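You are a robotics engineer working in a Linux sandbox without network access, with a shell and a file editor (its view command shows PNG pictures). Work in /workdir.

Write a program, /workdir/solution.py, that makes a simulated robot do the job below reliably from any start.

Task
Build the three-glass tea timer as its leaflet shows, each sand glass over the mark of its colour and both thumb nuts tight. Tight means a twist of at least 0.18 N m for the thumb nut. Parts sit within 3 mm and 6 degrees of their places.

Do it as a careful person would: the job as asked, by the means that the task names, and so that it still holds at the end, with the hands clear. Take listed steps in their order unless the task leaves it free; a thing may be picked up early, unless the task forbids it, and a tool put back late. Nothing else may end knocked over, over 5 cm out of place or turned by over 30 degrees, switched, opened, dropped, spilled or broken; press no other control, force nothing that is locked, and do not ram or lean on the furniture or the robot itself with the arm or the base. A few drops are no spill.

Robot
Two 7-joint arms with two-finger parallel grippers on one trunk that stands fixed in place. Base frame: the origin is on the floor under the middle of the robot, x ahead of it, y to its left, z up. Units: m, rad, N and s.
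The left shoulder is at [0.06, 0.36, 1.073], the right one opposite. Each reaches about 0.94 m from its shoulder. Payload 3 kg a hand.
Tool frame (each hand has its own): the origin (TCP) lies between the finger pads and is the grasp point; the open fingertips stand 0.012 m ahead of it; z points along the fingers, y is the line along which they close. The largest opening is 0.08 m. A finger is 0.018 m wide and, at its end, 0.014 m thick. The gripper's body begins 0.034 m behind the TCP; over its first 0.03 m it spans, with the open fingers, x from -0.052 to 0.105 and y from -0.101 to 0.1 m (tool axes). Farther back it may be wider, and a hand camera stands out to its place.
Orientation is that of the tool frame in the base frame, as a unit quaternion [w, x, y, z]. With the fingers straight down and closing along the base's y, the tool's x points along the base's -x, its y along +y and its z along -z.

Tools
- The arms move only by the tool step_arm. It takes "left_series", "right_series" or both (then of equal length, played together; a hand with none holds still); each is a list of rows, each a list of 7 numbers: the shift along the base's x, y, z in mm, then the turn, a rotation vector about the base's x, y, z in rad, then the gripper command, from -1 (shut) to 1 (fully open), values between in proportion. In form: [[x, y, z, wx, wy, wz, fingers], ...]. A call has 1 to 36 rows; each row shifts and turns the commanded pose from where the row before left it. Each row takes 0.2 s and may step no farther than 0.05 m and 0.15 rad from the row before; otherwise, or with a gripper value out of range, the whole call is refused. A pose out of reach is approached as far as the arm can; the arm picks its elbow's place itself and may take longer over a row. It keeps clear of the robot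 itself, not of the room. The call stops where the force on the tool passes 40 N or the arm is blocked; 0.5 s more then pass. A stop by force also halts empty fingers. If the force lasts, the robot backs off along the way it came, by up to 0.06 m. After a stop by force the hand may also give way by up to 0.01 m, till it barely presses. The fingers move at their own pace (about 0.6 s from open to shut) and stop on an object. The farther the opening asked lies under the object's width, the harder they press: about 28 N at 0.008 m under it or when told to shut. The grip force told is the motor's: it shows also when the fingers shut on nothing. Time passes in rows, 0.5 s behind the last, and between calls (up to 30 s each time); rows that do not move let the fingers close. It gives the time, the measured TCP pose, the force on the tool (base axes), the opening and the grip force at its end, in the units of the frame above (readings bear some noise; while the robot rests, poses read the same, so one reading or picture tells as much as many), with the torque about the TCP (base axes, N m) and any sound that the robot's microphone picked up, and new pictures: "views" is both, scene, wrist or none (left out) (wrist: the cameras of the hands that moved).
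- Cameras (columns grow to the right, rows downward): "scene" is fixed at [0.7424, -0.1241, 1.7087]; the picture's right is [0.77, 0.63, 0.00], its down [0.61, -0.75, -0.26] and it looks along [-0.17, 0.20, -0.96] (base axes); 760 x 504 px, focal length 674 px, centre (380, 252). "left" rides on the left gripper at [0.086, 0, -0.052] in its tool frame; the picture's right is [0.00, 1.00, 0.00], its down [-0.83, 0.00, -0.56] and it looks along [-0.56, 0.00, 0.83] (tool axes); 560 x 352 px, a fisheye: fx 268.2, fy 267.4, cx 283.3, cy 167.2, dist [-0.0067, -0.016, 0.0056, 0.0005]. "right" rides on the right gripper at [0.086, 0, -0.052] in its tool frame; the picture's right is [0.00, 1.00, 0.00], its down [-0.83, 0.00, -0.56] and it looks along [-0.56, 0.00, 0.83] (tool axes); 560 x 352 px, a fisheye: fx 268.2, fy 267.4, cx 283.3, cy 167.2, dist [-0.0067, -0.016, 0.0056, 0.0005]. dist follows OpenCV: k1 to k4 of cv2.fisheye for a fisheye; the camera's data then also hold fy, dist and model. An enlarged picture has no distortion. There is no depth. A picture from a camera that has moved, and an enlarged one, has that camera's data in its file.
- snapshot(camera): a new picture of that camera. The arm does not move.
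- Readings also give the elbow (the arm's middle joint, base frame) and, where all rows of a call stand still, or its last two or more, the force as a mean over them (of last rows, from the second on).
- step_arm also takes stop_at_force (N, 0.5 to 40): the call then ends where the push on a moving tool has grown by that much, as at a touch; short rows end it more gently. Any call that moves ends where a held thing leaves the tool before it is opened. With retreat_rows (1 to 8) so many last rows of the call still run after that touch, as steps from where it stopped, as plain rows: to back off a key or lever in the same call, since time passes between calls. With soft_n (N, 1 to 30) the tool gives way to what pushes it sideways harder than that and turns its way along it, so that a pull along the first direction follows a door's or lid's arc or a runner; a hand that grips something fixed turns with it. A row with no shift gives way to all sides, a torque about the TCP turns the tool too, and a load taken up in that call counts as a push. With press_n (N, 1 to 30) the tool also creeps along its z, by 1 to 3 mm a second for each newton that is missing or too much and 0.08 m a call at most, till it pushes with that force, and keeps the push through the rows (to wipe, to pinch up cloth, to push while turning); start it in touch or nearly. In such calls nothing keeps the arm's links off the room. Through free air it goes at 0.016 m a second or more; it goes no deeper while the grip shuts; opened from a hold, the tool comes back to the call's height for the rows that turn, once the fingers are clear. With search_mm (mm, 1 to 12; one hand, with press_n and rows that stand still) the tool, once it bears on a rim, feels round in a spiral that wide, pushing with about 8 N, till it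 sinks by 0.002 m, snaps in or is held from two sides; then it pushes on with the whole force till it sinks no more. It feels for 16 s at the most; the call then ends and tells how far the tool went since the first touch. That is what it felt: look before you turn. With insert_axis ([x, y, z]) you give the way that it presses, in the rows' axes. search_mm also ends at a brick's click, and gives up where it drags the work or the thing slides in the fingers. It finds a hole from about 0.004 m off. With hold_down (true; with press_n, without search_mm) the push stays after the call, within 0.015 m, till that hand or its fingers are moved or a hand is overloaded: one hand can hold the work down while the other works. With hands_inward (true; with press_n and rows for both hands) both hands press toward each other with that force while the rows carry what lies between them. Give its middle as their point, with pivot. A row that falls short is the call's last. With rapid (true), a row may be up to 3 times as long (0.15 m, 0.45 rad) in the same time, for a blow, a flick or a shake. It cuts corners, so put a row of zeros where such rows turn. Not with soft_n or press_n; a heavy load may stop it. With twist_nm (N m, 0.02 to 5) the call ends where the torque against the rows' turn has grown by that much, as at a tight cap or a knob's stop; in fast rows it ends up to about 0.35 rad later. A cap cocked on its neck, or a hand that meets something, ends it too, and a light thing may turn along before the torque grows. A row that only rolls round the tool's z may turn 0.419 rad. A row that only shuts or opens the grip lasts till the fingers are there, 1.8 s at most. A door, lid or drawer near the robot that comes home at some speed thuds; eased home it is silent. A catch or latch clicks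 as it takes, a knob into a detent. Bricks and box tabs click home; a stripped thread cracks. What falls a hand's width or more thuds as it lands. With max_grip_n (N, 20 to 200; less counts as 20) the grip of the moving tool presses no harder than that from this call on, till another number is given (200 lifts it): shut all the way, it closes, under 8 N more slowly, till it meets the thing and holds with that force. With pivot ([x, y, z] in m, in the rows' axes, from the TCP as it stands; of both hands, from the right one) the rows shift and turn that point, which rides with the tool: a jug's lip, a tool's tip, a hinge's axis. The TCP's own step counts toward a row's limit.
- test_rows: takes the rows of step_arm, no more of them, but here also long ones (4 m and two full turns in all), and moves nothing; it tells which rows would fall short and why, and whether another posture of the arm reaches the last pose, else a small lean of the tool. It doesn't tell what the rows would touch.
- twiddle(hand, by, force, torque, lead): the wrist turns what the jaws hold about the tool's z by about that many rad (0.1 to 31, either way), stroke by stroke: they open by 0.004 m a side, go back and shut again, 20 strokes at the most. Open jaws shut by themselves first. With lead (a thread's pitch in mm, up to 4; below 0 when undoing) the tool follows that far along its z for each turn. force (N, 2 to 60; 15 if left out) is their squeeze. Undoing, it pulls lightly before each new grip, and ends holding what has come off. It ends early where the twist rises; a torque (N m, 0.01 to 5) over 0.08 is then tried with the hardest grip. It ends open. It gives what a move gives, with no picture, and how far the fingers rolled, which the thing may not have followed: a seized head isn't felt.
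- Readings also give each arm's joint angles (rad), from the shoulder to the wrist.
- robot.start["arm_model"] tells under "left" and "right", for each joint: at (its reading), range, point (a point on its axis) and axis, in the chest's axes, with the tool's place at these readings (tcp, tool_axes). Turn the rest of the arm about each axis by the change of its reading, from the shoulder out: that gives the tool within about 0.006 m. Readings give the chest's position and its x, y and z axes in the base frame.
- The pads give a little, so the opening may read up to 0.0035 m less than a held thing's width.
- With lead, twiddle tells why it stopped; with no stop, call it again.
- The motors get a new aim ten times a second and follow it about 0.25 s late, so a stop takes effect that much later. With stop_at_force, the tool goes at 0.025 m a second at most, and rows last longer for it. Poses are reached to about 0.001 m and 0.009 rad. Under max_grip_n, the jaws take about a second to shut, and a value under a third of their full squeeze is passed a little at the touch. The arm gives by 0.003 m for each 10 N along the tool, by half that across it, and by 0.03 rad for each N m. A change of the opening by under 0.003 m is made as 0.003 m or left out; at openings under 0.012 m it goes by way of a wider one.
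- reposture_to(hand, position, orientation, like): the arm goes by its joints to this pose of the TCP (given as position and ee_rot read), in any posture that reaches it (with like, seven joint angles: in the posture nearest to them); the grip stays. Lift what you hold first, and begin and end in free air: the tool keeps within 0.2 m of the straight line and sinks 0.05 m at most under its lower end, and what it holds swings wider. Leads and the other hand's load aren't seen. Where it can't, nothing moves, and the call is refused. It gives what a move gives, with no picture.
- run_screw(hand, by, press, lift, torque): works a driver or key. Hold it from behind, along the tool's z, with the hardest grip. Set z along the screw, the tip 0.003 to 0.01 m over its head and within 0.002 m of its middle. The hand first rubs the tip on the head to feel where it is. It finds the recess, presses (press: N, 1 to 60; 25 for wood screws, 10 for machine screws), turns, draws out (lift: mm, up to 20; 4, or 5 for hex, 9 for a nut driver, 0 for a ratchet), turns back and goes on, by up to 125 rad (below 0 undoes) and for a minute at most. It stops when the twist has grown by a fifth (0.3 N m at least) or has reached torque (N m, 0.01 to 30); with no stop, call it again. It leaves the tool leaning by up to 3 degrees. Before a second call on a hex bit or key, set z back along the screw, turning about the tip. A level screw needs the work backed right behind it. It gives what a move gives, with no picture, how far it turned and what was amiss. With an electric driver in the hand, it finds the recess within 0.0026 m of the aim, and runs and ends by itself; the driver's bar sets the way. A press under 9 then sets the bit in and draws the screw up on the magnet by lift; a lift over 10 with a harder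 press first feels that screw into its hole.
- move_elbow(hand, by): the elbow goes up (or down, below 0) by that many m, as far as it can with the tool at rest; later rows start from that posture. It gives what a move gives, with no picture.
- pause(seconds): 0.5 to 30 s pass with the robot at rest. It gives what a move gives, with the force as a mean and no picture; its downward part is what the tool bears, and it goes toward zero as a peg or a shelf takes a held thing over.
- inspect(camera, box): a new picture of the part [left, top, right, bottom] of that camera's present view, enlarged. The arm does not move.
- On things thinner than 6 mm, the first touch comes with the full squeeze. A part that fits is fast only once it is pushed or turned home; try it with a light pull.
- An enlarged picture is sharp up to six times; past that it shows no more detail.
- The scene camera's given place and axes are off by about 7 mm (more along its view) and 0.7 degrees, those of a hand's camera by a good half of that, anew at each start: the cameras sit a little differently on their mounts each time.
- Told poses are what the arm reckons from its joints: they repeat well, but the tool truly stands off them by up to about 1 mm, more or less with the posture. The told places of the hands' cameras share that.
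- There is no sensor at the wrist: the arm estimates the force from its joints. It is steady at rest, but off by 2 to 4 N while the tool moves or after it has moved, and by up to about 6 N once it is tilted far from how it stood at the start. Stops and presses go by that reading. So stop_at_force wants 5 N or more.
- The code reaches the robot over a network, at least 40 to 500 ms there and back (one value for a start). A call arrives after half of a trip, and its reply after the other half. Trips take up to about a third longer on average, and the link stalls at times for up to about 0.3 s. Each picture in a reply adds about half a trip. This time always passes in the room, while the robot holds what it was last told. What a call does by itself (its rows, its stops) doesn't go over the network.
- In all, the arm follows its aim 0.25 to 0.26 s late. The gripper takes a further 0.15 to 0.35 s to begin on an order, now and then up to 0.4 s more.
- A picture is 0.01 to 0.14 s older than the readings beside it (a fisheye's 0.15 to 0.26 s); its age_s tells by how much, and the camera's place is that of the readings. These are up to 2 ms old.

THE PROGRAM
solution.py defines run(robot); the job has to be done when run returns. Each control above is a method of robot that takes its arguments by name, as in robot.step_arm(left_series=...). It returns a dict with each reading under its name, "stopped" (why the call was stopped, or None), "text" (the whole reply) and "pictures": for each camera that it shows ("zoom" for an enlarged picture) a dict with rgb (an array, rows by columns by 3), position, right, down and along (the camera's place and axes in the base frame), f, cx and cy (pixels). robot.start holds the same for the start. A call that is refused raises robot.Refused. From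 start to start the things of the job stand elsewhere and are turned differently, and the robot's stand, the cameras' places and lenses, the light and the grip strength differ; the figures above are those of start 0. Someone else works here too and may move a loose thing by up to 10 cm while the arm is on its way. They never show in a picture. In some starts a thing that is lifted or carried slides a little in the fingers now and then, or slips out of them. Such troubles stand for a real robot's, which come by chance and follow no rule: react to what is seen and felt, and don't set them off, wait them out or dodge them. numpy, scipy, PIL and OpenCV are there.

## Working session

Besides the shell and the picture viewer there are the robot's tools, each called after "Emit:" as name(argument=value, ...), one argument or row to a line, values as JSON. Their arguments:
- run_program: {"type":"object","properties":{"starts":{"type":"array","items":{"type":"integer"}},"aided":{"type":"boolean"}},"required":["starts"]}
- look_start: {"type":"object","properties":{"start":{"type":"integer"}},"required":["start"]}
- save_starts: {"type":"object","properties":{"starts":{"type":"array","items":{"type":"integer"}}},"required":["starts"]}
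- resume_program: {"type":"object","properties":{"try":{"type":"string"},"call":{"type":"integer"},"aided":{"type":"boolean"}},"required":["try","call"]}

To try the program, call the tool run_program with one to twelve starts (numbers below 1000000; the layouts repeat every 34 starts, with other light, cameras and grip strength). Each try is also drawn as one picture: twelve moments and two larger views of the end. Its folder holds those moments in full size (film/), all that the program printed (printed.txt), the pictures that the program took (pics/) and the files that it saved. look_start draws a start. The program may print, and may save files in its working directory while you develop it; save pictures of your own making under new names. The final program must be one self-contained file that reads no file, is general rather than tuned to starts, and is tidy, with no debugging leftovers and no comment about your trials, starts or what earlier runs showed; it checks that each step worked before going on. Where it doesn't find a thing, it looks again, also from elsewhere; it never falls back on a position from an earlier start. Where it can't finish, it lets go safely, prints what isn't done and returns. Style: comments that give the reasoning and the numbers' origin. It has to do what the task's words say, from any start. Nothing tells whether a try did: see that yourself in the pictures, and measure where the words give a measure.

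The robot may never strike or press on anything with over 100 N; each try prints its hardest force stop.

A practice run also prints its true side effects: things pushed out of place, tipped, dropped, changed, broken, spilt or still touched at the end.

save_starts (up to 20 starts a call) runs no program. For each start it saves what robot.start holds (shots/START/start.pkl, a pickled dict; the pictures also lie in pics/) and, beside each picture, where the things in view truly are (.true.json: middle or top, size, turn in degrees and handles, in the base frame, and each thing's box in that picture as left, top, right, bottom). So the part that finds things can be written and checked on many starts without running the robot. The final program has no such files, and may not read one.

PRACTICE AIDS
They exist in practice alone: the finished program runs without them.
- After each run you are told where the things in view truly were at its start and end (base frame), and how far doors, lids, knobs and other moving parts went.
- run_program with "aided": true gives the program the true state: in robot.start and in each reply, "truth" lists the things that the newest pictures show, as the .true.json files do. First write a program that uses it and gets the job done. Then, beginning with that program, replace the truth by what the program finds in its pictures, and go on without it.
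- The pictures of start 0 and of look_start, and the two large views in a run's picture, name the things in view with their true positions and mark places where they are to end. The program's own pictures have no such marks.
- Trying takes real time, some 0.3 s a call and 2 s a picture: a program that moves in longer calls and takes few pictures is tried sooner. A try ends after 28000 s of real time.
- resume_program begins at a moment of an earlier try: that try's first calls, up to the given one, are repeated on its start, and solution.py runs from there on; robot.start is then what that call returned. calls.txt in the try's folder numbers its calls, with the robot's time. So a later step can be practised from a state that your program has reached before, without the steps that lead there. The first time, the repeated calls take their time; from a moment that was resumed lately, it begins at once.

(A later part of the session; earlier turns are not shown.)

```bash
cd /workdir; cat build.sh; wc -l dev/*.py; cat dev/a_head.py dev/b_arm.py dev/c_parts.py
```

```text
#!/bin/bash
cd /workdir/dev; cat a_head.py b_arm.py c_parts.py d_bench.py e_see.py f_find.py g_plan.py h_job.py > ../solution.py
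[ "$1" = final ] || cat z_dev.py >> ../solution.py
python3 -m py_compile ../solution.py && wc -l ../solution.py
    75 dev/a_head.py
   303 dev/b_arm.py
   183 dev/c_parts.py
   121 dev/d_bench.py
    26 dev/e1.py
    25 dev/e2.py
    50 dev/e3.py
    10 dev/e4.py
    40 dev/e5.py
   311 dev/e_see.py
   259 dev/f_find.py
   281 dev/g_plan.py
   520 dev/h_job.py
    59 dev/lib0.py
    75 dev/off.py
    75 dev/t1.py
    98 dev/t2.py
    40 dev/t3.py
     7 dev/truthlib.py
    34 dev/x1.py
    95 dev/x2.py
    52 dev/x3.py
   111 dev/z_dev.py
  2850 total
"""Builds the three-glass tea timer: pillars, sand glasses, top bar, thumb nuts.

Only the hand cameras are used. A survey from above finds the parts roughly; each hand
then calibrates its camera on the timer's base. Every part is measured closely before it
is grasped, again in the fingers just before it is fitted, and once more after it is let
go. Hand poses are picked for reach and for clearance from everything that was seen.
When anything is amiss, the table is surveyed anew, and what has fallen is stood up again.

Lengths are in m, angles in degrees unless a name says otherwise.
"""
import functools
import itertools
from dataclasses import dataclass, field, replace

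import cv2
import numpy as np
from scipy.spatial import ConvexHull, cKDTree
from scipy.spatial.transform import Rotation

# ---------------------------------------------------------------------------- the kit
# Sizes measured on the parts in enlarged pictures. Heights count from a part's underside.
BASE_SIZE, BAR_SIZE, WOOD_CHAMFER = (0.160, 0.054, 0.018), (0.160, 0.040, 0.010), 0.0009
ROD_X, ROD_R, ROD_TOP, THREAD_LENGTH = 0.064, 0.003, 0.126, 0.010
POCKET_X, POCKET_R, POCKET_FLOOR = 0.032, 0.014, 0.011
BAR_HOLES = [(-ROD_X, 0.0036), (-POCKET_X, 0.0065), (0.0, 0.0065), (POCKET_X, 0.0065), (ROD_X, 0.0036)]
PILLAR_R, PILLAR_H, BORE_R = 0.00745, 0.090, 0.0035
GLASS_R, GLASS_H, NUB_R = 0.012, 0.105, 0.005
GLASS_CAPS, GLASS_SHOULDER = (0.014, 0.073), 0.096      # clear between its coloured caps; a nub stands on the shoulder
NUT_R, NUT_H, NUT_PITCH = 0.0131, 0.016, 0.001
COLLAR_R, COLLAR_H = 0.007, 0.003       # under the nut, round its blind bore
TIGHT = 0.18        # N m, as the task asks
COLOURS = ("green", "yellow", "red")
HEIGHTS = {"pillar": PILLAR_H, "glass": GLASS_H, "bar": BAR_SIZE[2], "nut": NUT_H}
BAR_TOP = BASE_SIZE[2] + PILLAR_H + BAR_SIZE[2]
# How high its holder keeps a part off the table, and the holders as blocks (x, size): a board
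# with two pegs, a rack, and a plate with two ribs.
HOLDER_LIFT = {"pillar": 0.012, "glass": 0.005, "bar": 0.016, "nut": 0.0}
HOLDER_BLOCKS = {
    "pillar": [(0.0, (0.12, 0.05, 0.012)), (-0.035, (0.006, 0.006, 0.034)), (0.035, (0.006, 0.006, 0.034))],
    "glass": [(0.0, (0.18, 0.05, 0.016))],
    "bar": [(0.0, (0.11, 0.05, 0.004)), (-0.05, (0.01, 0.05, 0.016)), (0.05, (0.01, 0.05, 0.016))]}
# The leaflet's face: width, and how far back and up its top edge lies from its foot.
LEAFLET = (0.42, 0.14, 0.265)

UP = np.array([0.0, 0.0, 1.0])


class Lost(Exception):
    """Something is not where it should be, so the table has to be looked over again."""


def up(height):
    return UP * height


def turn_z(yaw):
    c, s = np.cos(np.radians(yaw)), np.sin(np.radians(yaw))
    return np.array([[c, -s, 0.0], [s, c, 0.0], [0.0, 0.0, 1.0]])


def unit(v):
    return v / np.linalg.norm(v, axis=-1, keepdims=True)


def heading(v):
    return np.degrees(np.arctan2(v[1], v[0]))


def wrap(angle, period=360.0):
    return (angle + period / 2) % period - period / 2


def flat_distance(a, b):
    return float(np.hypot(*(np.asarray(a)[:2] - np.asarray(b)[:2])))


# ---------------------------------------------------------------------------- the arms
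@dataclass(frozen=True)
class Pose:
    """A hand pose. Yaw is the way that its camera looks; tilt swings the fingers from
    straight down toward that way, about the line along which they close."""
    p: np.ndarray
    yaw: float = 0.0
    tilt: float = 0.0

    def R(self):
        c, s = np.cos(np.radians(self.tilt)), np.sin(np.radians(self.tilt))
        return turn_z(self.yaw) @ np.array([[-c, 0.0, s], [0.0, 1.0, 0.0], [-s, 0.0, -c]])

    def shifted(self, by):
        return replace(self, p=self.p + by)

    def at_height(self, z):
        return replace(self, p=np.array([self.p[0], self.p[1], z]))

    def toward(self, other, share):
        return Pose(self.p + share * (other.p - self.p), self.yaw + share * (other.yaw - self.yaw),
                    self.tilt + share * (other.tilt - self.tilt))

    def steps_to(self, other, length, angle):
        turn = abs(other.yaw - self.yaw) + abs(other.tilt - self.tilt)
        count = int(np.ceil(max(np.linalg.norm(other.p - self.p) / length, turn / angle, 1)))
        return [self.toward(other, (i + 1) / count) for i in range(count)]


# Link lengths, from robot.start["arm_model"]: shoulder to elbow, elbow to wrist, and the
# wrist's place behind and beside the tool's axis.
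UPPER_ARM, FOREARM, WRIST_BACK, WRIST_SIDE = 0.3266, 0.3928, 0.207, 0.088
FULL_STRETCH = 0.716     # 3 mm short of a straight arm
LEAST_STRETCH = 0.28     # the elbow joint's other limit
EASY_STRETCH = 0.68      # beyond this the elbow swings fast and the force reading gets poor
ELBOW_OUT = 0.06         # past the shoulder, sideways: no camera watches there, and a wall may be near
# The hand as boxes in tool axes (low corner, high corner): body, counterweight, the
# camera's slanted case in three steps, its strut. The depths come from touching the table with it.
HAND_BOXES = np.array([
    [[-0.033, -0.103, -0.150], [0.033, 0.103, -0.034]],
    [[-0.053, -0.020, -0.090], [-0.030, 0.020, -0.048]],
    [[0.060, -0.018, -0.080], [0.074, 0.018, -0.036]],
    [[0.074, -0.018, -0.080], [0.094, 0.018, -0.048]],
    [[0.094, -0.018, -0.080], [0.106, 0.018, -0.064]],
    [[0.030, -0.012, -0.110], [0.090, 0.012, -0.050]]])
FINGERTIP, FINGER_WIDTH, FINGER_DEPTH = 0.012, 0.018, 0.017
# The shut fingertips as the camera sees them, measured in enlarged pictures: a black pad
# between grey carriers. Half widths of both, and the z of their near and far ends.
PAD_HALF, CARRIER_HALF, PAD_ENDS = 0.00835, 0.0131, (-0.0055, 0.0098)
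# The camera's place and its right, down and along in tool axes, as its pictures tell them.
CAMERA_AT = np.array([0.0864, 0.0, -0.052])
CAMERA_AXES = np.array([[0.0, 1.0, 0.0], [-0.8268, 0.0, -0.5625], [-0.5625, 0.0, 0.8268]])


def finger_reach(tilt):
    """How far the fingertips' lowest corner lies under the TCP."""
    return FINGERTIP * np.cos(np.radians(tilt)) + FINGER_WIDTH / 2 * abs(np.sin(np.radians(tilt)))


def box_distance(points, low, high):
    beyond = np.maximum(np.maximum(low - points, points - high), 0)
    return np.sqrt(np.einsum("...i,...i", beyond, beyond))


def segment_distance(points, a, b):
    share = np.clip((points - a) @ (b - a) / ((b - a) @ (b - a)), 0, 1)
    return np.linalg.norm(points - a - share[:, None] * (b - a), axis=1)


class Arm:
    """One arm: its moves, its readings, and a model of what it reaches and would touch."""

    def __init__(self, robot, name):
        self.robot, self.name = robot, name
        self.readings = dict(robot.start)
        self.shoulder = np.add(robot.start["chest position"], robot.start["arm_model"][name]["point"][0])
        self.side = 1 if name == "left" else -1
        # The last joint turns 119 degrees one way from the arm's own direction and 209 the
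        # other, mirrored between the arms; 14 are kept in hand.
        self.roll_range = sorted((105.0 * self.side, -195.0 * self.side))
        self.easy_joints = self["joint angles"]
        self.fingers = 1.0
        self.strength = 0.0                 # the force with which they shut on nothing
        self.load = None                    # the part that it holds, in tool axes
        self.parked = False
        self.aim = Pose(np.zeros(3))
        self.camera_error = np.zeros(6)
        self.reading_error = np.zeros(3)    # pictures tell the hand's place with more digits
        self.lens = robot.start["pictures"][name]
        self.table_colour = None
        self.take_measured_as_aim()

    # ------------------------------------------------------------------------ readings
    def __getitem__(self, reading):
        return self.readings[f"{self.name}_{reading}"]

    @property
    def position(self):
        return self["position"] + self.reading_error

    @property
    def orientation(self):
        return Rotation.from_quat(np.roll(self["ee_rot"], -1)).as_matrix()

    @property
    def held(self):
        return self.load.carried_by(self.position, self.orientation)

    def holds(self, width):
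        """The pads give by up to 3.5 mm, and a slipping grip reads next to no force."""
        return -0.0045 < self["width"] - width < 0.003 and self["grip_force"] > 8

    def is_at(self, pose):
        """Within a few times what a plain move is told to miss by."""
        turn = Rotation.from_matrix(pose.R @ self.orientation.T).magnitude()
        return np.linalg.norm(self.position - pose.p) < 0.005 and turn < 0.04

    # ------------------------------------------------------------------------ moves
    def call(self, control, **arguments):
        try:
            reply = getattr(self.robot, control)(**arguments)
        except self.robot.Refused as refusal:
            raise Lost(f"the robot refused to {control} ({refusal})") from refusal
        self.readings.update(reply)
        return reply

    def take_measured_as_aim(self):
        R = self.orientation
        yaw = heading([R[1, 1], -R[0, 1]])
        self.aim = Pose(self.position, self.aim.yaw + wrap(yaw - self.aim.yaw),
                        np.degrees(np.arctan2(-R[2, 0], -R[2, 2])))
        self.aim_R = R

    def rows_through(self, poses, most):
        """The rows, and the orientation that they end in. What a row may not turn is left to the next."""
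        rows, p, R = [], self.aim.p, self.aim_R
        for pose in poses:
            turn = Rotation.from_matrix(pose.R @ R.T).as_rotvec()
            turn *= min(np.radians(most) / (np.linalg.norm(turn) + 1e-9), 1)
            rows.append([float(v) for v in (*(1000 * (pose.p - p)), *turn, self.fingers)])
            p, R = pose.p, Rotation.from_rotvec(turn).as_matrix() @ R
        return rows, R

    def move(self, *goals, step=0.04, turn=7.5, **options):
        """Go through the goals in straight lines. Gives why it stopped early, or None."""
        poses, start = [], self.aim
        for goal in goals:
            poses += start.steps_to(goal, step, turn)
            start = goal
        for first in range(0, len(poses), 36):
            part = poses[first:first + 36]
            rows, R = self.rows_through(part, max(turn, 8.5))
            reply = self.call("step_arm", **{f"{self.name}_series": rows}, **options)
            if reply["stopped"]:
                self.follow_stop([self.aim, *part], touch="row's line" in reply["stopped"])
                return reply["stopped"]
            self.aim, self.aim_R = part[-1], R
            if "out of reach" in reply["text"] and not self.is_at(self.aim):
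                self.take_measured_as_aim()
                return "out of reach"
        return None

    def follow_stop(self, path, touch):
        """Rows are relative, so the aim has to follow what a stop did to it: a touch leaves it
        on the row's line, any other stop puts it where the tool is."""
        near = int(np.argmin([np.linalg.norm(pose.p - self.position) for pose in path]))
        self.aim, self.aim_R = path[near], path[near].R
        if touch:
            along = unit(path[max(near, 1)].p - path[max(near, 1) - 1].p + up(1e-9))
            self.aim = self.aim.shifted(along * (along @ (self.position - self.aim.p)))
        else:
            self.take_measured_as_aim()

    def fly(self, goal):
        """Straight up to the goal's height, then across: for goals high above everything."""
        start = self.aim.at_height(max(goal.p[2], self.aim.p[2]))
        way = [*self.aim.steps_to(start, 0.04, 7.5), *start.steps_to(goal, 0.04, 7.5)]
        return self.move(*map(self.within_reach, way), step=0.045)

    def unwind(self, pose):
        """Go to the pose by the joints and take the posture of the start again: left to itself, the elbow drifts."""
        quaternion = np.roll(Rotation.from_matrix(pose.R).as_quat(), 1)
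        try:
            self.call("reposture_to", hand=self.name, position=pose.p.tolist(), orientation=quaternion.tolist(), like=self.easy_joints)
        except Lost:
            self.fly(pose)
        self.aim = pose
        self.take_measured_as_aim()

    def settle(self, pose, point=np.zeros(3)):
        """Bring a point of the tool to its place in the pose: friction in the joints leaves
        a plain move up to 1 mm off."""
        self.take_measured_as_aim()
        self.move(pose, step=0.01)
        for _ in range(3):
            miss = pose.p + pose.R @ point - self.position - self.orientation @ point
            if not 0.0003 < np.linalg.norm(miss) < 0.003:
                break
            self.move(self.aim.shifted(miss))

    def lower(self, depth, step=0.005):
        """Go down by so much, or to a touch. Gives how much is missing. The force reading jumps
        now and then, so a touch counts only once it comes twice at the same height."""
        goal, floor, touch = self.aim.shifted(up(-depth)), self.position[2] - depth, np.inf
        while self.move(goal, step=step, stop_at_force=6):
            if touch - self.position[2] < 0.0015:
                return max(self.position[2] - floor, 0.0)
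            touch = self.position[2]
            self.move(self.aim.shifted(up(0.003)))
        return 0.0

    def ask_opening(self, width):
        """The fingers go there during the next move."""
        self.fingers = float(np.clip(width / 0.04 - 1, -1, 1))

    def set_opening(self, width):
        self.ask_opening(width)
        self.call("step_arm", **{f"{self.name}_series": [[0.0] * 6 + [self.fingers]]})

    # ------------------------------------------------------------------------ the model
    def own_yaw(self, p):
        """The yaw that looks straight out from the shoulder."""
        return heading(p - self.shoulder)

    def yaws_for(self, p, yaw, period):
        """Those of yaw + k * period that the wrist can take at p, the least roll first."""
        rolls = wrap(yaw - self.own_yaw(p), period) + period * np.arange(-360 // period, 360 // period + 1)
        return [self.own_yaw(p) + roll for roll in sorted(rolls, key=abs) if self.roll_range[0] <= roll <= self.roll_range[1]]

    def joints(self, pose):
        """Elbow and wrist for a pose, with the elbow up in the arm's upright plane."""
        axis = pose.R[:, 2]
        flange = pose.p - WRIST_BACK * axis - self.shoulder
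        forearm = flange
        for _ in range(3):
            side = forearm - (forearm @ axis) * axis
            wrist = flange - WRIST_SIDE / (side @ side) ** 0.5 * side
            span = (wrist @ wrist) ** 0.5
            ahead = np.clip((span ** 2 + UPPER_ARM ** 2 - FOREARM ** 2) / (2 * span), -UPPER_ARM, UPPER_ARM)
            rise = UP - wrist[2] * wrist / span ** 2
            elbow = ahead / span * wrist + ((UPPER_ARM ** 2 - ahead ** 2) / (rise @ rise)) ** 0.5 * rise
            forearm = wrist - elbow
        return self.shoulder + elbow, self.shoulder + wrist

    def stretch(self, pose):
        return float(np.linalg.norm(self.joints(pose)[1] - self.shoulder))

    def elbow_fits(self, pose):
        """The arm helps a roll toward the wrist's long side by swinging its elbow out, by up to 0.27 of that roll."""
        elbow, wrist = np.subtract(self.joints(pose), self.shoulder)
        swing = -self.side * 0.27 * max(self.side * (self.own_yaw(pose.p) - pose.yaw), 0)
        return self.side * Rotation.from_rotvec(np.radians(swing) * unit(wrist)).apply(elbow)[1] < ELBOW_OUT

    def wrist_fits(self, pose):
        """A tilt must not bring the hand in line with the forearm, where the wrist would whirl
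        round, nor take the last joint to its end."""
        if abs(pose.tilt) < 4:
            return True
        elbow, wrist = self.joints(pose)
        axis, left = pose.R[:, 2], unit(np.cross(UP, wrist - self.shoulder))
        bend = axis @ np.cross(left, unit(wrist - elbow)) + 0.4 * abs(axis @ left)
        across, ahead, _ = (pose.p - wrist) @ pose.R[:, [1, 0, 2]] * [-1, -1, 1]
        roll = pose.yaw - self.own_yaw(pose.p)
        roll += wrap(heading([ahead, across]) - roll)
        return bend > 0.4 and self.roll_range[0] - 5 < roll < self.roll_range[1] + 5

    def within_reach(self, pose):
        """The pose, drawn toward the shoulder, or away from it, and righted, as far as it has to be."""
        outward = unit((pose.p - self.shoulder) * [1, 1, 0])
        while not self.wrist_fits(pose):
            pose = replace(pose, tilt=0.9 * pose.tilt)
        while self.stretch(pose) > FULL_STRETCH:
            pose = pose.shifted(-0.003 * outward)
        while self.stretch(pose) < 0.5 and not self.elbow_fits(pose):
            pose = pose.shifted(0.005 * outward)
        return pose

    def clearance(self, pose, opening, balls):
        """Least gap between hand and forearm and the balls (rows of x, y, z, radius)."""
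        height, away = balls[:, 2] - pose.p[2], np.hypot(*(balls[:, :2] - pose.p[:2]).T)
        in_question = height > (np.where(away < 0.17, -0.08, 0.2 * away - 0.02) if abs(pose.tilt) < 50 else -0.13)
        if not in_question.any():
            return np.inf
        elbow, wrist = self.joints(pose)
        points = balls[in_question, :3]
        local = (points - pose.p) @ pose.R
        mirrored = np.c_[local[:, 0], np.abs(local[:, 1]), local[:, 2]]
        half = opening / 2
        behind = pose.p - pose.R[:, 2] * 0.16
        gaps = [box_distance(local[None], HAND_BOXES[:, :1], HAND_BOXES[:, 1:]).min(axis=0),
                box_distance(mirrored, [-0.009, half, -0.01], [0.009, half + 0.014, FINGERTIP]),
                box_distance(mirrored, [-0.011, half + 0.008, -0.04], [0.011, half + 0.028, -0.012]),
                segment_distance(points, behind, behind - pose.R[:, 2] * 0.1) - 0.052,
                segment_distance(points, wrist, elbow) - 0.085]
        return float((np.min(gaps, axis=0) - balls[in_question, 3]).min())

    def lowest_point(self, pose):
        """Height of the lowest corner of the hand's body, or of the wrist's underside."""
        down = pose.R[2]
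        body = np.minimum(HAND_BOXES[:, 0] * down, HAND_BOXES[:, 1] * down).sum(axis=1).min()
        return pose.p[2] + min(body, -WRIST_BACK * down[2] - 0.085)


# ---------------------------------------------------------------------------- the parts
def ring(radius, z, x=0.0, count=40):
    a = np.linspace(0, 2 * np.pi, count, endpoint=False)
    return np.c_[x + radius * np.cos(a), radius * np.sin(a), np.full(count, z)]


def cylinder(radius, low, high, chamfer, x=0.0):
    return np.vstack([ring(radius - chamfer, low, x), ring(radius, low + chamfer, x),
                      ring(radius, high - chamfer, x), ring(radius - chamfer, high, x)])


def block(low, high, chamfer=0.0):
    corners = np.array(list(itertools.product(*zip(low, high))), float)
    inward = np.sign(corners.mean(axis=0) - corners) * chamfer
    return np.vstack([corners + inward * keep for keep in 1 - np.eye(3)])


def slab(size, chamfer):
    return block((-size[0] / 2, -size[1] / 2, 0), (size[0] / 2, size[1] / 2, size[2]), chamfer)


class Solid:
    """A convex piece of a part. Its outline in a picture is the hull of its corners. Its
    stuff tells which colour lies inside that outline. A flat one, such as a hole's rim, hides nothing."""

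    def __init__(self, corners, stuff):
        self.corners, self.stuff = corners, stuff
        self.middle = corners.mean(axis=0)
        self.radius = np.linalg.norm(corners - self.middle, axis=1).max()
        self.size = np.sort(np.ptp(corners, axis=0))[1]
        flat = np.ptp(corners, axis=0).min() == 0
        self.planes = None if flat else np.unique(ConvexHull(corners).equations.round(7), axis=0)

    def surface(self):
        """Points on the solid, some 6 mm apart (more on large ones), with its corners among them."""
        step = max(0.006, self.size / 30)
        points = [self.corners]
        for a, b, c in self.corners[ConvexHull(self.corners).simplices] if self.planes is not None else ():
            count = int(np.linalg.norm([b - a, c - a, c - b], axis=1).max() / step) + 2
            shares = np.array([(i, j) for i in range(count + 1) for j in range(count + 1 - i)]) / count
            points.append(a + shares @ [b - a, c - a])
        points = np.vstack(points)
        return points[np.unique((points / step).round(), axis=0, return_index=True)[1]]

    def outside(self, points):
        """About how far the points lie outside the solid (own axes), below zero inside."""
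        return (points @ self.planes[:, :3].T + self.planes[:, 3]).max(axis=-1)

    def hides(self, eye, points):
        """Which of the points lie behind or inside the solid, seen from the eye (own axes)."""
        hidden = np.linalg.norm(np.cross(unit(points - eye), self.middle - eye), axis=1) < self.radius + 0.001
        if not hidden.any():
            return hidden
        normals, offsets = self.planes[:, :3], self.planes[:, 3]
        outside = normals @ eye + offsets - 0.0005      # grown a little: edges right beside it are unsafe too
        rate = (points[hidden] - eye) @ normals.T
        share = -outside / np.where(np.abs(rate) < 1e-12, 1e-12, rate)
        enters = np.where(rate < 0, share, 0.0).max(axis=1)
        leaves = np.where(rate >= 0, share, 1.0).min(axis=1)
        hidden[hidden] = enters < np.minimum(leaves, 1.0)
        return hidden


@functools.lru_cache(maxsize=None)
def solids_of(kind, colour=""):
    if kind == "base":
        solids = [Solid(slab(BASE_SIZE, WOOD_CHAMFER), "walnut")]
        solids += [Solid(ring(POCKET_R, BASE_SIZE[2], k * POCKET_X), "hole") for k in (-1, 0, 1)]
        for x in (-ROD_X, ROD_X):
            solids += [Solid(cylinder(ROD_R, BASE_SIZE[2], ROD_TOP - THREAD_LENGTH, 0.0, x), "mirror"),
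                       Solid(cylinder(ROD_R, ROD_TOP - THREAD_LENGTH, ROD_TOP, 0.0008, x), "steel")]
        return solids
    if kind == "bar":
        return [Solid(slab(BAR_SIZE, WOOD_CHAMFER), "walnut")] + [
            Solid(ring(radius, BAR_SIZE[2] - 0.001, x), "hole") for x, radius in BAR_HOLES]
    if kind == "pillar":
        return [Solid(cylinder(PILLAR_R, 0.0, PILLAR_H, 0.0006), "brass"),
                Solid(ring(BORE_R, 0.0), "hole"), Solid(ring(BORE_R, PILLAR_H), "hole")]
    if kind == "glass":
        return [Solid(cylinder(GLASS_R, 0.0, GLASS_CAPS[0], 0.001), colour),
                Solid(cylinder(GLASS_R - 0.001, GLASS_CAPS[0], GLASS_CAPS[1], 0.0), "mirror"),
                Solid(cylinder(GLASS_R, GLASS_CAPS[1], GLASS_SHOULDER, 0.0014), colour),
                Solid(cylinder(NUB_R, GLASS_SHOULDER, GLASS_H, 0.0012), colour)]
    if kind == "nut":
        return [Solid(cylinder(NUT_R, COLLAR_H, NUT_H, 0.0006), "brass"),
                Solid(cylinder(COLLAR_R, 0.0, COLLAR_H, 0.0), "mirror"), Solid(ring(ROD_R, 0.0), "hole")]
    if kind == "leaflet":
        width, back, height = LEAFLET
        return [Solid(np.array([(x, y, z) for x in (-width / 2, width / 2) for y, z in ((0, 0), (back, height), (back, height - 0.004))]), "paper")]
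    if kind.endswith("holder"):
        return [Solid(slab(size, 0.0) + [x, 0, 0], "mirror") for x, size in HOLDER_BLOCKS[kind.split()[0]]]
    if kind == "pads":
        strips = [(-PAD_HALF, PAD_HALF, "black"), (PAD_HALF, CARRIER_HALF, "grey"), (-CARRIER_HALF, -PAD_HALF, "grey")]
        return [Solid(np.array([(FINGER_WIDTH / 2, y, z) for y in (a, b) for z in PAD_ENDS]), stuff) for a, b, stuff in strips]
    return [Solid(block((0, 0, 0), (FINGER_WIDTH, FINGER_DEPTH, 0.05)), "mirror")]


@dataclass(eq=False)
class Part:
    kind: str
    p: np.ndarray                   # the middle of its underside
    R: np.ndarray = field(default_factory=lambda: np.eye(3))
    colour: str = ""
    sure: bool = True               # or else it wants a closer look before it is grasped

    @property
    def name(self):
        return f"{self.colour} {self.kind}".strip()

    @property
    def middle(self):
        return self.point(z=HEIGHTS.get(self.kind, 0.0) / 2)

    @property
    def yaw(self):
        return heading(self.R[:, 0])

    @property
    def lean(self):
        return np.degrees(np.arccos(np.clip(self.R[2, 2], -1, 1)))

    @property
    def lies(self):
        """Whether it leans too much, either way up, for the fingers to right it as they shut."""
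        return 15 < self.lean < 165

    @property
    def solids(self):
        return solids_of(self.kind, self.colour)

    def point(self, x=0.0, y=0.0, z=0.0):
        return self.p + self.R @ [x, y, z]

    def seen_from(self, p, R):
        """The part in the axes of a frame."""
        return replace(self, p=(self.p - p) @ R, R=R.T @ self.R)

    def carried_by(self, p, R):
        """A part that is given in the axes of a frame, in the room's."""
        return replace(self, p=p + R @ self.p, R=R @ self.R)

    def turned_to(self, R):
        """The part in that orientation, about the same middle."""
        return replace(self, p=self.middle - R @ self.R.T @ (self.middle - self.p), R=R)

    def turned_over(self):
        return self.turned_to(self.R * [-1, 1, -1])

    def resting(self, floor, lean=0.0, yaw=0.0):
        """The part leaning toward that yaw, with its lowest point at the floor's height."""
        part = self.turned_to(turn_z(yaw) @ Rotation.from_euler("y", lean, degrees=True).as_matrix())
        return replace(part, p=part.p + up(floor - part.bottom))

    @property
    def bottom(self):
        return self.corners()[:, 2].min()

    def settled(self, floor):
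        """The part once it has tipped onto its nearest face or side."""
        lean = 90 * round(self.lean / 90)
        return self.resting(floor, lean, heading(self.R[:, 2]) if lean == 90 else self.yaw)

    def corners(self):
        return self.p + np.vstack([solid.corners for solid in self.solids]) @ self.R.T

    def surface(self):
        return self.p + np.vstack([solid.surface for solid in self.solids]) @ self.R.T

    def runs_into(self, other):
        """Whether its core lies in the other; a part that only rests on it does not."""
        points = (0.6 * self.surface() + 0.4 * self.middle - other.p) @ other.R
        gaps = np.min([solid.outside(points) for solid in other.solids if solid.planes is not None], axis=0)
        return np.mean(gaps < 0.001) > 0.1

    def hides(self, eye, points, but=None):
        hidden = np.zeros(len(points), bool)
        for solid in self.solids:
            if solid is not but and solid.planes is not None:
                hidden |= solid.hides((eye - self.p) @ self.R, (points - self.p) @ self.R)
        return hidden
```

```bash
cd /workdir; cat dev/d_bench.py dev/g_plan.py
```

```text
# ---------------------------------------------------------------------------- the bench
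@dataclass(frozen=True)
class Handling:
    """How one kind of part is held and fitted."""
    width: float        # between the pads
    opening: float      # 8 to 12 mm a side to spare, yet slim enough to pass its neighbours
    holds: tuple        # places for the TCP in its own axes, the best first
    tip: float          # how far the fingertips stay over its underside
    look: float         # from how far above the grasp it is measured; it is lifted as far
    entry: float = 0.0  # how far above the base's underside it first meets its seat,
    rest: float = 0.0   # and where it ends


HANDLING = {
    # By a rod, just above a fitted pillar.
    "base": Handling(2 * ROD_R, 0.030, ((-ROD_X, 0, 0.123), (ROD_X, 0, 0.123)), 0.0, 0.05),
    # So near its top that the rod's end stays short of the gripper's body.
    "pillar": Handling(2 * PILLAR_R, 0.035, ((0, 0, 0.082), (0, 0, 0.045)), 0.0, 0.05, ROD_TOP, BASE_SIZE[2]),
    # By a cap, never by the glass.
    "glass": Handling(2 * GLASS_R, 0.040, ((0, 0, 0.090), (0, 0, 0.007)), 0.0, 0.05, BASE_SIZE[2], POCKET_FLOOR),
    # Between or beyond the ribs of its holder.
    "bar": Handling(BAR_SIZE[1], 0.058, tuple((x, 0, 0.005) for x in (0, -0.025, 0.025, -0.068, 0.068)), -0.004, 0.09,
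                    ROD_TOP, BAR_TOP - BAR_SIZE[2]),
    "nut": Handling(2 * NUT_R, 0.042, ((0, 0, 0.0155),), 0.002, 0.05, ROD_TOP, BAR_TOP)}
HOVER = ROD_TOP + 0.015     # a held part's underside waits here; a slide in the fingers is less than that
CELL = 0.003
# The part of the room that the arms can get at, as a grid of x and y.
GRID = np.stack(np.meshgrid(0.2 + CELL * np.arange(300), -0.6 + CELL * np.arange(400), indexing="ij"), axis=-1)


@dataclass(frozen=True)
class Seat:
    """A part's place in the timer: x counts along the base, from its middle."""
    kind: str
    x: float
    colour: str = ""

    @property
    def name(self):
        return f"{self.colour} {self.kind}".strip()


def lift_of(part):
    """A long part that lies is lifted so high that it could swing down in the fingers."""
    return max(HANDLING[part.kind].look, HEIGHTS[part.kind] if part.lies else 0.0)


def as_balls(points, radius=0.0):
    return np.c_[points, np.full(len(points), radius)]


@dataclass(frozen=True, eq=False)
class Bench:
    """What is known to be on the table."""
    table: float                # its height
    on_table: np.ndarray        # its cells of the grid
    base: Part
    marks: tuple = ()           # their colours along the base, once read
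    filled: tuple = ()          # seats
    loose: tuple = ()
    fixtures: tuple = ()        # holders and leaflets
    clutter: np.ndarray = field(default_factory=lambda: np.zeros((0, 3)))       # points on all else
    decoys: tuple = ()          # what the survey took for parts, but a closer look did not

    def empty_seats(self):
        """In the leaflet's order."""
        glasses = [Seat("glass", k * POCKET_X, colour) for k, colour in zip((-1, 0, 1), self.marks or COLOURS)]
        seats = [Seat("pillar", -ROD_X), Seat("pillar", ROD_X), *glasses, Seat("bar", 0.0), Seat("nut", -ROD_X), Seat("nut", ROD_X)]
        return [seat for seat in seats if seat not in self.filled]

    def next_seats(self):
        """The glasses may go in in any order, so one that has fallen on the base comes first."""
        empty = self.empty_seats()
        names = [seat.name for seat in empty if seat.kind == empty[0].kind]
        names = [part.name for part in self.loose if part.name in names and flat_distance(part.middle, self.base.p) < ROD_X] or names
        return [seat for seat in empty if seat.name == names[0]]

    def on(self, seat, height=None):
        """The part as it sits in the seat, or at that height over it."""
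        height = HANDLING[seat.kind].rest if height is None else height
        return Part(seat.kind, self.base.point(seat.x, 0, height), self.base.R, seat.colour)

    def emptied(self, seat):
        return replace(self, filled=tuple(other for other in self.filled if other != seat))

    def timer(self):
        return [self.base] + [self.on(seat) for seat in self.filled] if self.base else []

    @property
    def things(self):
        return [*self.timer, *self.loose, *self.fixtures]

    def without(self, part):
        if part.kind == "base":
            return replace(self, base=None)
        return replace(self, loose=tuple(other for other in self.loose if other is not part))

    def plus(self, part, seat=None):
        if part.kind == "base":
            return replace(self, base=part)
        return replace(self, filled=(*self.filled, seat)) if seat else replace(self, loose=(*self.loose, part))

    def balls(self):
        """All that a hand could touch, grown by how far off the survey may have it."""
        return np.vstack([as_balls(self.clutter, 0.01), *(as_balls(part.surface(), 0.002) for part in (*self.timer, *self.loose)),
                          *(as_balls(part.surface(), 0.005 * (part.kind == "leaflet")) for part in self.fixtures)])

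    def room(self):
        """For each cell of the grid, how far off the nearest thing or the table's rim is."""
        free = self.on_table.copy()
        cells = np.clip(((self.balls[:, :2] - GRID[0, 0]) / CELL).round().astype(int), 0, np.subtract(free.shape, 1))
        free[cells[:, 0], cells[:, 1]] = 0
        return CELL * cv2.distanceTransform(free, cv2.DIST_L2, 5)

    def room_at(self, points):
        return sample(self.room, (points[..., 1::-1] - GRID[0, 0, ::-1]) / CELL)


# ---------------------------------------------------------------------------- planning
# Costs count risk: next to nothing for a roomy, upright grasp, about 2 at the limit of reach or room.
TILTS = (0, -12, 12, -20, 20, -28, 28, -33, -38, -44, -50)      # at the table's level the hand's body allows no more
TILT_RANGE = (-80, 50)
SET_DOWN_COST = {"nut": 1.5, "bar": 2.5, "glass": 4.0, "pillar": 5.0, "base": 2.5}      # slim things may topple
HOPELESS = 1000.0
STROKE = 270.0      # of the wrist's 300 degrees
NUT_TIPS = 20       # a nut that is let go at this slant tips onto its nearer side; it would from 26 degrees


def tilt_cost(tilt):
    """Leaning forward brings the camera down toward the table; leaning back lifts it."""
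    return 0.15 * (tilt != 0) + abs(tilt) / 100 + max(tilt - 20, 0) / 30 + max(-tilt - 60, 0) / 30


def upright_tilt(load):
    """The hand's tilt at which its load stands upright."""
    return np.degrees(np.arctan2(-load.R[0, 2], -load.R[2, 2]))


def pose_for(load, part, yaw):
    """The hand's pose, of about that yaw, which puts its load where the part is."""
    ahead, _, rise = part.R[:, 2] @ turn_z(yaw)
    pose = Pose(part.p, yaw, round(wrap(upright_tilt(load) - np.degrees(np.arctan2(ahead, rise))), 6))
    if part.kind in ("bar", "base"):
        pose = replace(pose, yaw=yaw + wrap(part.yaw - heading(pose.R @ load.R[:, 0]), 180))
    return pose.shifted(-pose.R @ load.p)


def poses_for(arm, load, part):
    """All such poses that the wrist can take, the least roll first. The fingers close across the
    bar, along the base, across a round part that lies, and any way on one that stands."""
    if part.kind in ("bar", "base"):
        yaws = arm.yaws_for(part.p, part.yaw + 90 * (part.kind == "base"), 180)
    elif part.lies:
        yaws = arm.yaws_for(part.p, heading(part.R[:, 2]), 180)
    else:
        yaws = arm.yaws_for(part.p, part.yaw, 15)
    poses = [pose_for(load, part, yaw) for yaw in yaws]
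    return [pose for pose in poses if TILT_RANGE[0] <= pose.tilt <= TILT_RANGE[1]]


def held_at(part, hold, upright):
    """The part in the axes of a hand that has its TCP at the hold, and the part upright at that tilt."""
    pose = Pose(np.array(hold, float), 90 * (part.kind == "base"), upright)
    return replace(part, p=np.zeros(3), R=np.eye(3)).seen_from(pose.p, pose.R)


def off_the_floor(load, part, tilt, table):
    """The load, taken so much higher that the fingertips stay off what the part rests on."""
    vertical, near = Pose(part.p, 0, tilt).R[2], load.surface()
    underside = -(near[np.linalg.norm(near, axis=1) < 0.035] @ vertical).min()
    over_table = part.p[2] - load.p @ vertical - table
    lack = finger_reach(tilt) - min(underside - HANDLING[part.kind].tip, over_table - 0.0015)
    return replace(load, p=load.p - max(lack, 0) * vertical)


def grips(part, target, table):
    """The ways to hold a part that let it be put down as the target: cost, the part as it is taken, and the load.
    The hand tilts about its closing line by as much as the part has to be righted."""
    holds = HANDLING[part.kind].holds
    sides = [part, part.turned_over()] if part.kind == "pillar" and part.lean > 15 else [part]      # its ends are alike
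    for taken, hold, tilt in itertools.product(sides, holds if part.lies or part.kind in ("bar", "base") else holds[:1], TILTS):
        for upright in {round(wrap(tilt + sign * taken.lean), 1) for sign in (1, -1)}:
            end = round(min(wrap(upright - target.lean), wrap(upright + target.lean), key=abs), 1)
            if TILT_RANGE[0] <= end <= TILT_RANGE[1]:
                load = off_the_floor(off_the_floor(held_at(taken, hold, upright), taken, tilt, table), target, end, table)
                yield tilt_cost(tilt) + tilt_cost(end) + 25 * np.linalg.norm(np.subtract(hold, holds[0])) * (part.kind != "base"), taken, load


def stroke_start(arm, p):
    """The yaw from which the wrist has a whole stroke before it, clockwise."""
    return arm.own_yaw(p) + np.mean(arm.roll_range) + STROKE / 2


@dataclass(frozen=True)
class Move:
    """One part carried by one hand, to a seat or to a free place on the table."""
    cost: float = HOPELESS
    arm: Arm = None
    part: Part = None
    load: Part = None
    pick: Pose = None
    target: Part = None
    place: Pose = None
    seat: Seat = None

    def done_on(self, bench):
        return bench.without(self.part).plus(self.target.settled(bench.table), self.seat)


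def cost_of(moves):
    return sum(move.cost for move in moves)


class Planner:
    def __init__(self, arms):
        self.arms = arms
        self.active = None      # the arm that is over the table
        self.snags = []         # arms and poses that didn't work out

    def pose_cost(self, bench, arm, pose, opening, rise, enough=HOPELESS):
        """The cost of working at the pose and going straight up from it."""
        ends = pose, pose.shifted(up(rise))
        stretches = [arm.stretch(end) for end in ends]
        if min(stretches) < LEAST_STRETCH or max(stretches) > FULL_STRETCH:
            return HOPELESS
        cost = 2 * ramp(max(stretches), EASY_STRETCH, FULL_STRETCH) ** 2 + abs(pose.yaw - arm.own_yaw(pose.p)) / 1500
        cost += 3 * sum(other is arm and flat_distance(snag.p, pose.p) < 0.02 and abs(wrap(snag.yaw - pose.yaw, 180)) < 35
                        for other, snag in self.snags)
        if cost >= enough or not all(arm.wrist_fits(end) and arm.elbow_fits(end) for end in ends):
            return HOPELESS
        gap = min(arm.clearance(pose, opening, bench.balls), arm.lowest_point(pose) - bench.table - 0.003)
        return cost + 4 * ramp(-gap, -0.007, 0) ** 2 + 0.15 * ramp(-gap, -0.03, -0.007) if gap > 0 else HOPELESS

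    def best_pose(self, bench, arm, load, part, rise, enough):
        """The cheapest pose that has the load where the part is, and its cost; the bench is without the part."""
        best = HOPELESS, None
        for pose in poses_for(arm, load, part):
            if abs(pose.yaw - arm.own_yaw(pose.p)) / 1500 >= min(best[0], enough):
                break
            cost = self.pose_cost(bench, arm, pose, HANDLING[part.kind].opening, rise, min(best[0], enough))
            if cost < best[0] and pose.p[2] - finger_reach(pose.tilt) > bench.table + 0.001:
                best = cost, pose
        return best

    def screwing(self, bench, arm, nut):
        """Cost and first pose of whole strokes on the nut. The arm has to press too, so not at full
        stretch, and the harder a hand grips, the tighter it gets the nut."""
        first = Pose(nut.p + HANDLING["nut"].holds[0], stroke_start(arm, nut.p))
        if arm.stretch(first) > 0.70:
            return HOPELESS, None
        others = bench.without(bench.base)
        cost = max(self.pose_cost(others, arm, replace(first, yaw=first.yaw - angle), HANDLING["nut"].opening, 0.03)
                   for angle in np.linspace(0, STROKE, 10))
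        return cost + 3 * ramp(-arm.strength, -22, -14), first

    def carry(self, bench, part, targets, seat=None):
        """The cheapest way to take the part to one of the targets, which all lean alike."""
        best, rest, how = Move(), bench.without(part), HANDLING[part.kind]
        holder = next((arm for arm in self.arms if arm.load and part not in bench.things), None)
        if holder:
            ways = [(0.0, holder, part, holder.load)]
        else:
            ways = [(cost + 0.2 * (arm is not self.active), arm, taken, load)
                    for cost, taken, load in grips(part, targets[0], bench.table) for arm in self.arms]
        for cost, arm, taken, load in sorted(ways, key=lambda way: way[0]):
            # From a steeper hand, the camera has the seat behind the fingers; a nut is screwed on straight.
            if cost >= best.cost or (seat and abs(upright_tilt(load)) > (3 if seat.kind == "nut" else 45)):
                continue
            pick_cost, pick = (0.0, None) if holder else self.best_pose(rest, arm, load, taken, lift_of(part), best.cost - cost)
            if cost + pick_cost >= best.cost or (pick and arm.clearance(pick, how.opening, as_balls(taken.surface())) < 0.004):
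                continue
            for target in targets:
                if seat and seat.kind == "nut":
                    place_cost, place = self.screwing(rest, arm, target)
                else:
                    rise = bench.table + HOVER - target.p[2] if seat else how.look
                    place_cost, place = self.best_pose(rest, arm, load, target, rise, best.cost - cost - pick_cost)
                if cost + pick_cost + place_cost < best.cost:
                    best = Move(cost + pick_cost + place_cost, arm, part, load, pick, target, place, seat)
        return best

    def places(self, bench, part, count, lean=0):
        """Free places for the part on the table: roomy, within easy reach of both arms, not far off."""
        rest, grid, options = bench.without(part), grid_at(bench.table, GRID[::4, ::4]), []
        long = part.kind in ("base", "bar")
        half_width = 0.05 if lean == 90 and part.kind != "nut" else np.abs(part.solids[0].corners[:, 1]).max()
        for yaw in range(0, 180, 30) if long else (0,):
            points = grid[:, :, None] + np.outer((-ROD_X, 0, ROD_X) if long else (0,), turn_z(yaw)[:, 0])
            gap = rest.room_at(points).min(axis=2) - half_width
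            far = np.max([np.linalg.norm((points - arm.shoulder)[..., :2], axis=3) for arm in self.arms], axis=(0, 3))
            score = np.minimum(gap, 0.06) - 0.4 * np.maximum(far - 0.74, 0) - 0.03 * np.linalg.norm((grid - part.p)[..., :2], axis=2)
            options += [(score[cell], yaw, grid[cell]) for cell in zip(*np.nonzero(gap > 0.015))]
        chosen = []
        for _, yaw, p in sorted(options, key=lambda option: -option[0]):
            if len(chosen) < count and all(flat_distance(p, other.p) + 0.001 * abs(wrap(yaw - other.yaw, 180)) > 0.05 for other in chosen):
                chosen.append(Part(part.kind, p, turn_z(yaw), part.colour))
        return [place.resting(bench.table, lean, yaw) for place in chosen for yaw in range(0, 360, 30)] if lean else chosen

    def route(self, bench, part, seat, may_shift=True):
        """The moves that get the part into the seat. On the way it may be set down and grasped afresh:
        a quarter turn nearer to upright each time, or, once, just as it is in a better place."""
        best, extra = [self.carry(bench, part, [bench.on(seat)], seat)], SET_DOWN_COST[part.kind]
        lean = 90 * round(part.lean / 90)
        if part.kind == "nut":      # half a turn is too much for the hand
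            righter = [lean - 90 + NUT_TIPS] if lean else []
        else:
            righter = [0] if lean else []
        for new_lean in righter + [lean] * may_shift:
            if cost_of(best) < (HOPELESS if new_lean == lean > 0 else extra + 1):
                break
            places = self.places(bench, part, 8 if part.lean > 15 else 3, new_lean)
            for _ in range(3):
                first = self.carry(bench, part, places) if places else Move()
                if first.cost + extra >= min(cost_of(best), HOPELESS) or (lean and cost_of(best) < HOPELESS):
                    break
                after = first.done_on(bench)
                best = min(best, [replace(first, cost=first.cost + extra), *self.route(after, after.loose[-1], seat, False)], key=cost_of)
                places = [place for place in places if flat_distance(place.middle, first.target.middle) > 0.01]
        return best

    def step(self, bench, held=None):
        """The cheapest moves that fill the next seats, starting with the held part if there is one."""
        seats, best = bench.next_seats(), [Move(3 * HOPELESS)]
        if held:
            seats = [seat for seat in bench.empty_seats() if seat.name == held.name]
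        for part, seat in itertools.product([held] if held else bench.loose, seats):
            if part.name == seat.name:
                moves = self.route(bench, part, seat)
                if len(seats) > 1 and cost_of(moves) < min(cost_of(best), HOPELESS):
                    moves += self.step(bench.without(part).plus(part, seat))
                best = min(best, moves, key=lambda moves: cost_of(moves) + HOPELESS * (moves[0].arm is None))
        return best

    def job_cost(self, bench, enough=HOPELESS):
        cost = 0.0
        while bench.empty_seats() and cost < enough:
            moves = self.step(bench)
            cost += cost_of(moves)
            for move in moves if cost < enough else ():
                bench = move.done_on(bench)
        return cost

    def base_move(self, bench):
        """The move of the base that makes the rest of the job easiest, or None if it best stays."""
        best, least = None, self.job_cost(bench) - SET_DOWN_COST["base"]
        for place in self.places(bench, bench.base, 10):
            if least < 3:       # hardly any job costs less
                break
            move = self.carry(bench, bench.base, [place])
            cost = move.cost + self.job_cost(move.done_on(bench), least - move.cost) if move.cost < least else HOPELESS
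            if cost < min(least, HOPELESS / 2):
                best, least = move, cost
        return best

    def side_view(self, bench, side):
        """The arm and pose that look most squarely at one long side of the base, or None."""
        normal, face = side * bench.base.R[:, 1], bench.base.point(0, side * BASE_SIZE[1] / 2, BASE_SIZE[2] / 2)
        best, least = None, HOPELESS
        for arm, back, height, tilt in itertools.product(self.arms, (0.1, 0.06, 0.02), (0.16, 0.2, 0.25), (0, -30)):
            for yaw in arm.yaws_for(face, heading(-normal), 45):
                pose = Pose(face + back * normal + up(height), yaw, tilt)
                ray = unit(face - pose.p - pose.R @ CAMERA_AT)
                ahead = CAMERA_AXES @ (ray @ pose.R)
                if ahead[2] > 0.85 and -0.45 < ahead[1] < 0.2:      # in the picture, and short of the fingers
                    cost = 4 * (1 + ray @ normal) + abs(tilt) / 100 + 0.5 * (arm is not self.active)
                    cost += self.pose_cost(bench, arm, pose, 0.04, 0.0, least - cost)
                    if cost < least:
                        best, least = (arm, pose), cost
        return best

    def round_views(self, bench, part):
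        """The arm and poses from which its camera sees the part closely from three sides, or None."""
        best, least = None, HOPELESS
        for arm, height in itertools.product(self.arms, (0.09, 0.13, 0.18, 0.24, 0.3)):
            poses = [arm.within_reach(Pose(part.middle + up(height), arm.own_yaw(part.middle) + arm.side * roll)) for roll in (70, -20, -110)]
            cost = 10 * height + 0.3 * (arm is not self.active) + max(
                self.pose_cost(bench, arm, pose, 0.0, 0.0) + 30 * flat_distance(pose.p, part.middle) for pose in poses)
            if cost < least:
                best, least = (arm, poses), cost
        return best

    def way(self, bench, arm, goal):
        """Up, across and down, no higher than it takes for hand and load to clear everything by 2 cm."""
        things = cKDTree(bench.balls[:, :3])
        opening = max(arm["width"], 0.04 * (arm.fingers + 1))

        def clear(pose):
            load = pose.p + arm.load.surface()[::3] @ pose.R.T if arm.load else pose.p[None]
            return (arm.clearance(pose, opening, bench.balls) > 0.02 and things.query(load)[0].min() > 0.02
                    and min(load[:, 2].min(), arm.lowest_point(pose)) > bench.table + 0.02)

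        for z in goal.p[2] + np.arange(0, 0.4, 0.015):
            start = arm.aim.at_height(max(z, arm.aim.p[2]))
            across = [arm.within_reach(pose) for pose in (start, *start.steps_to(goal.at_height(z), 0.03, 7.5))]
            if all(clear(pose) for pose in across):
                break
        return [*across, goal]
```

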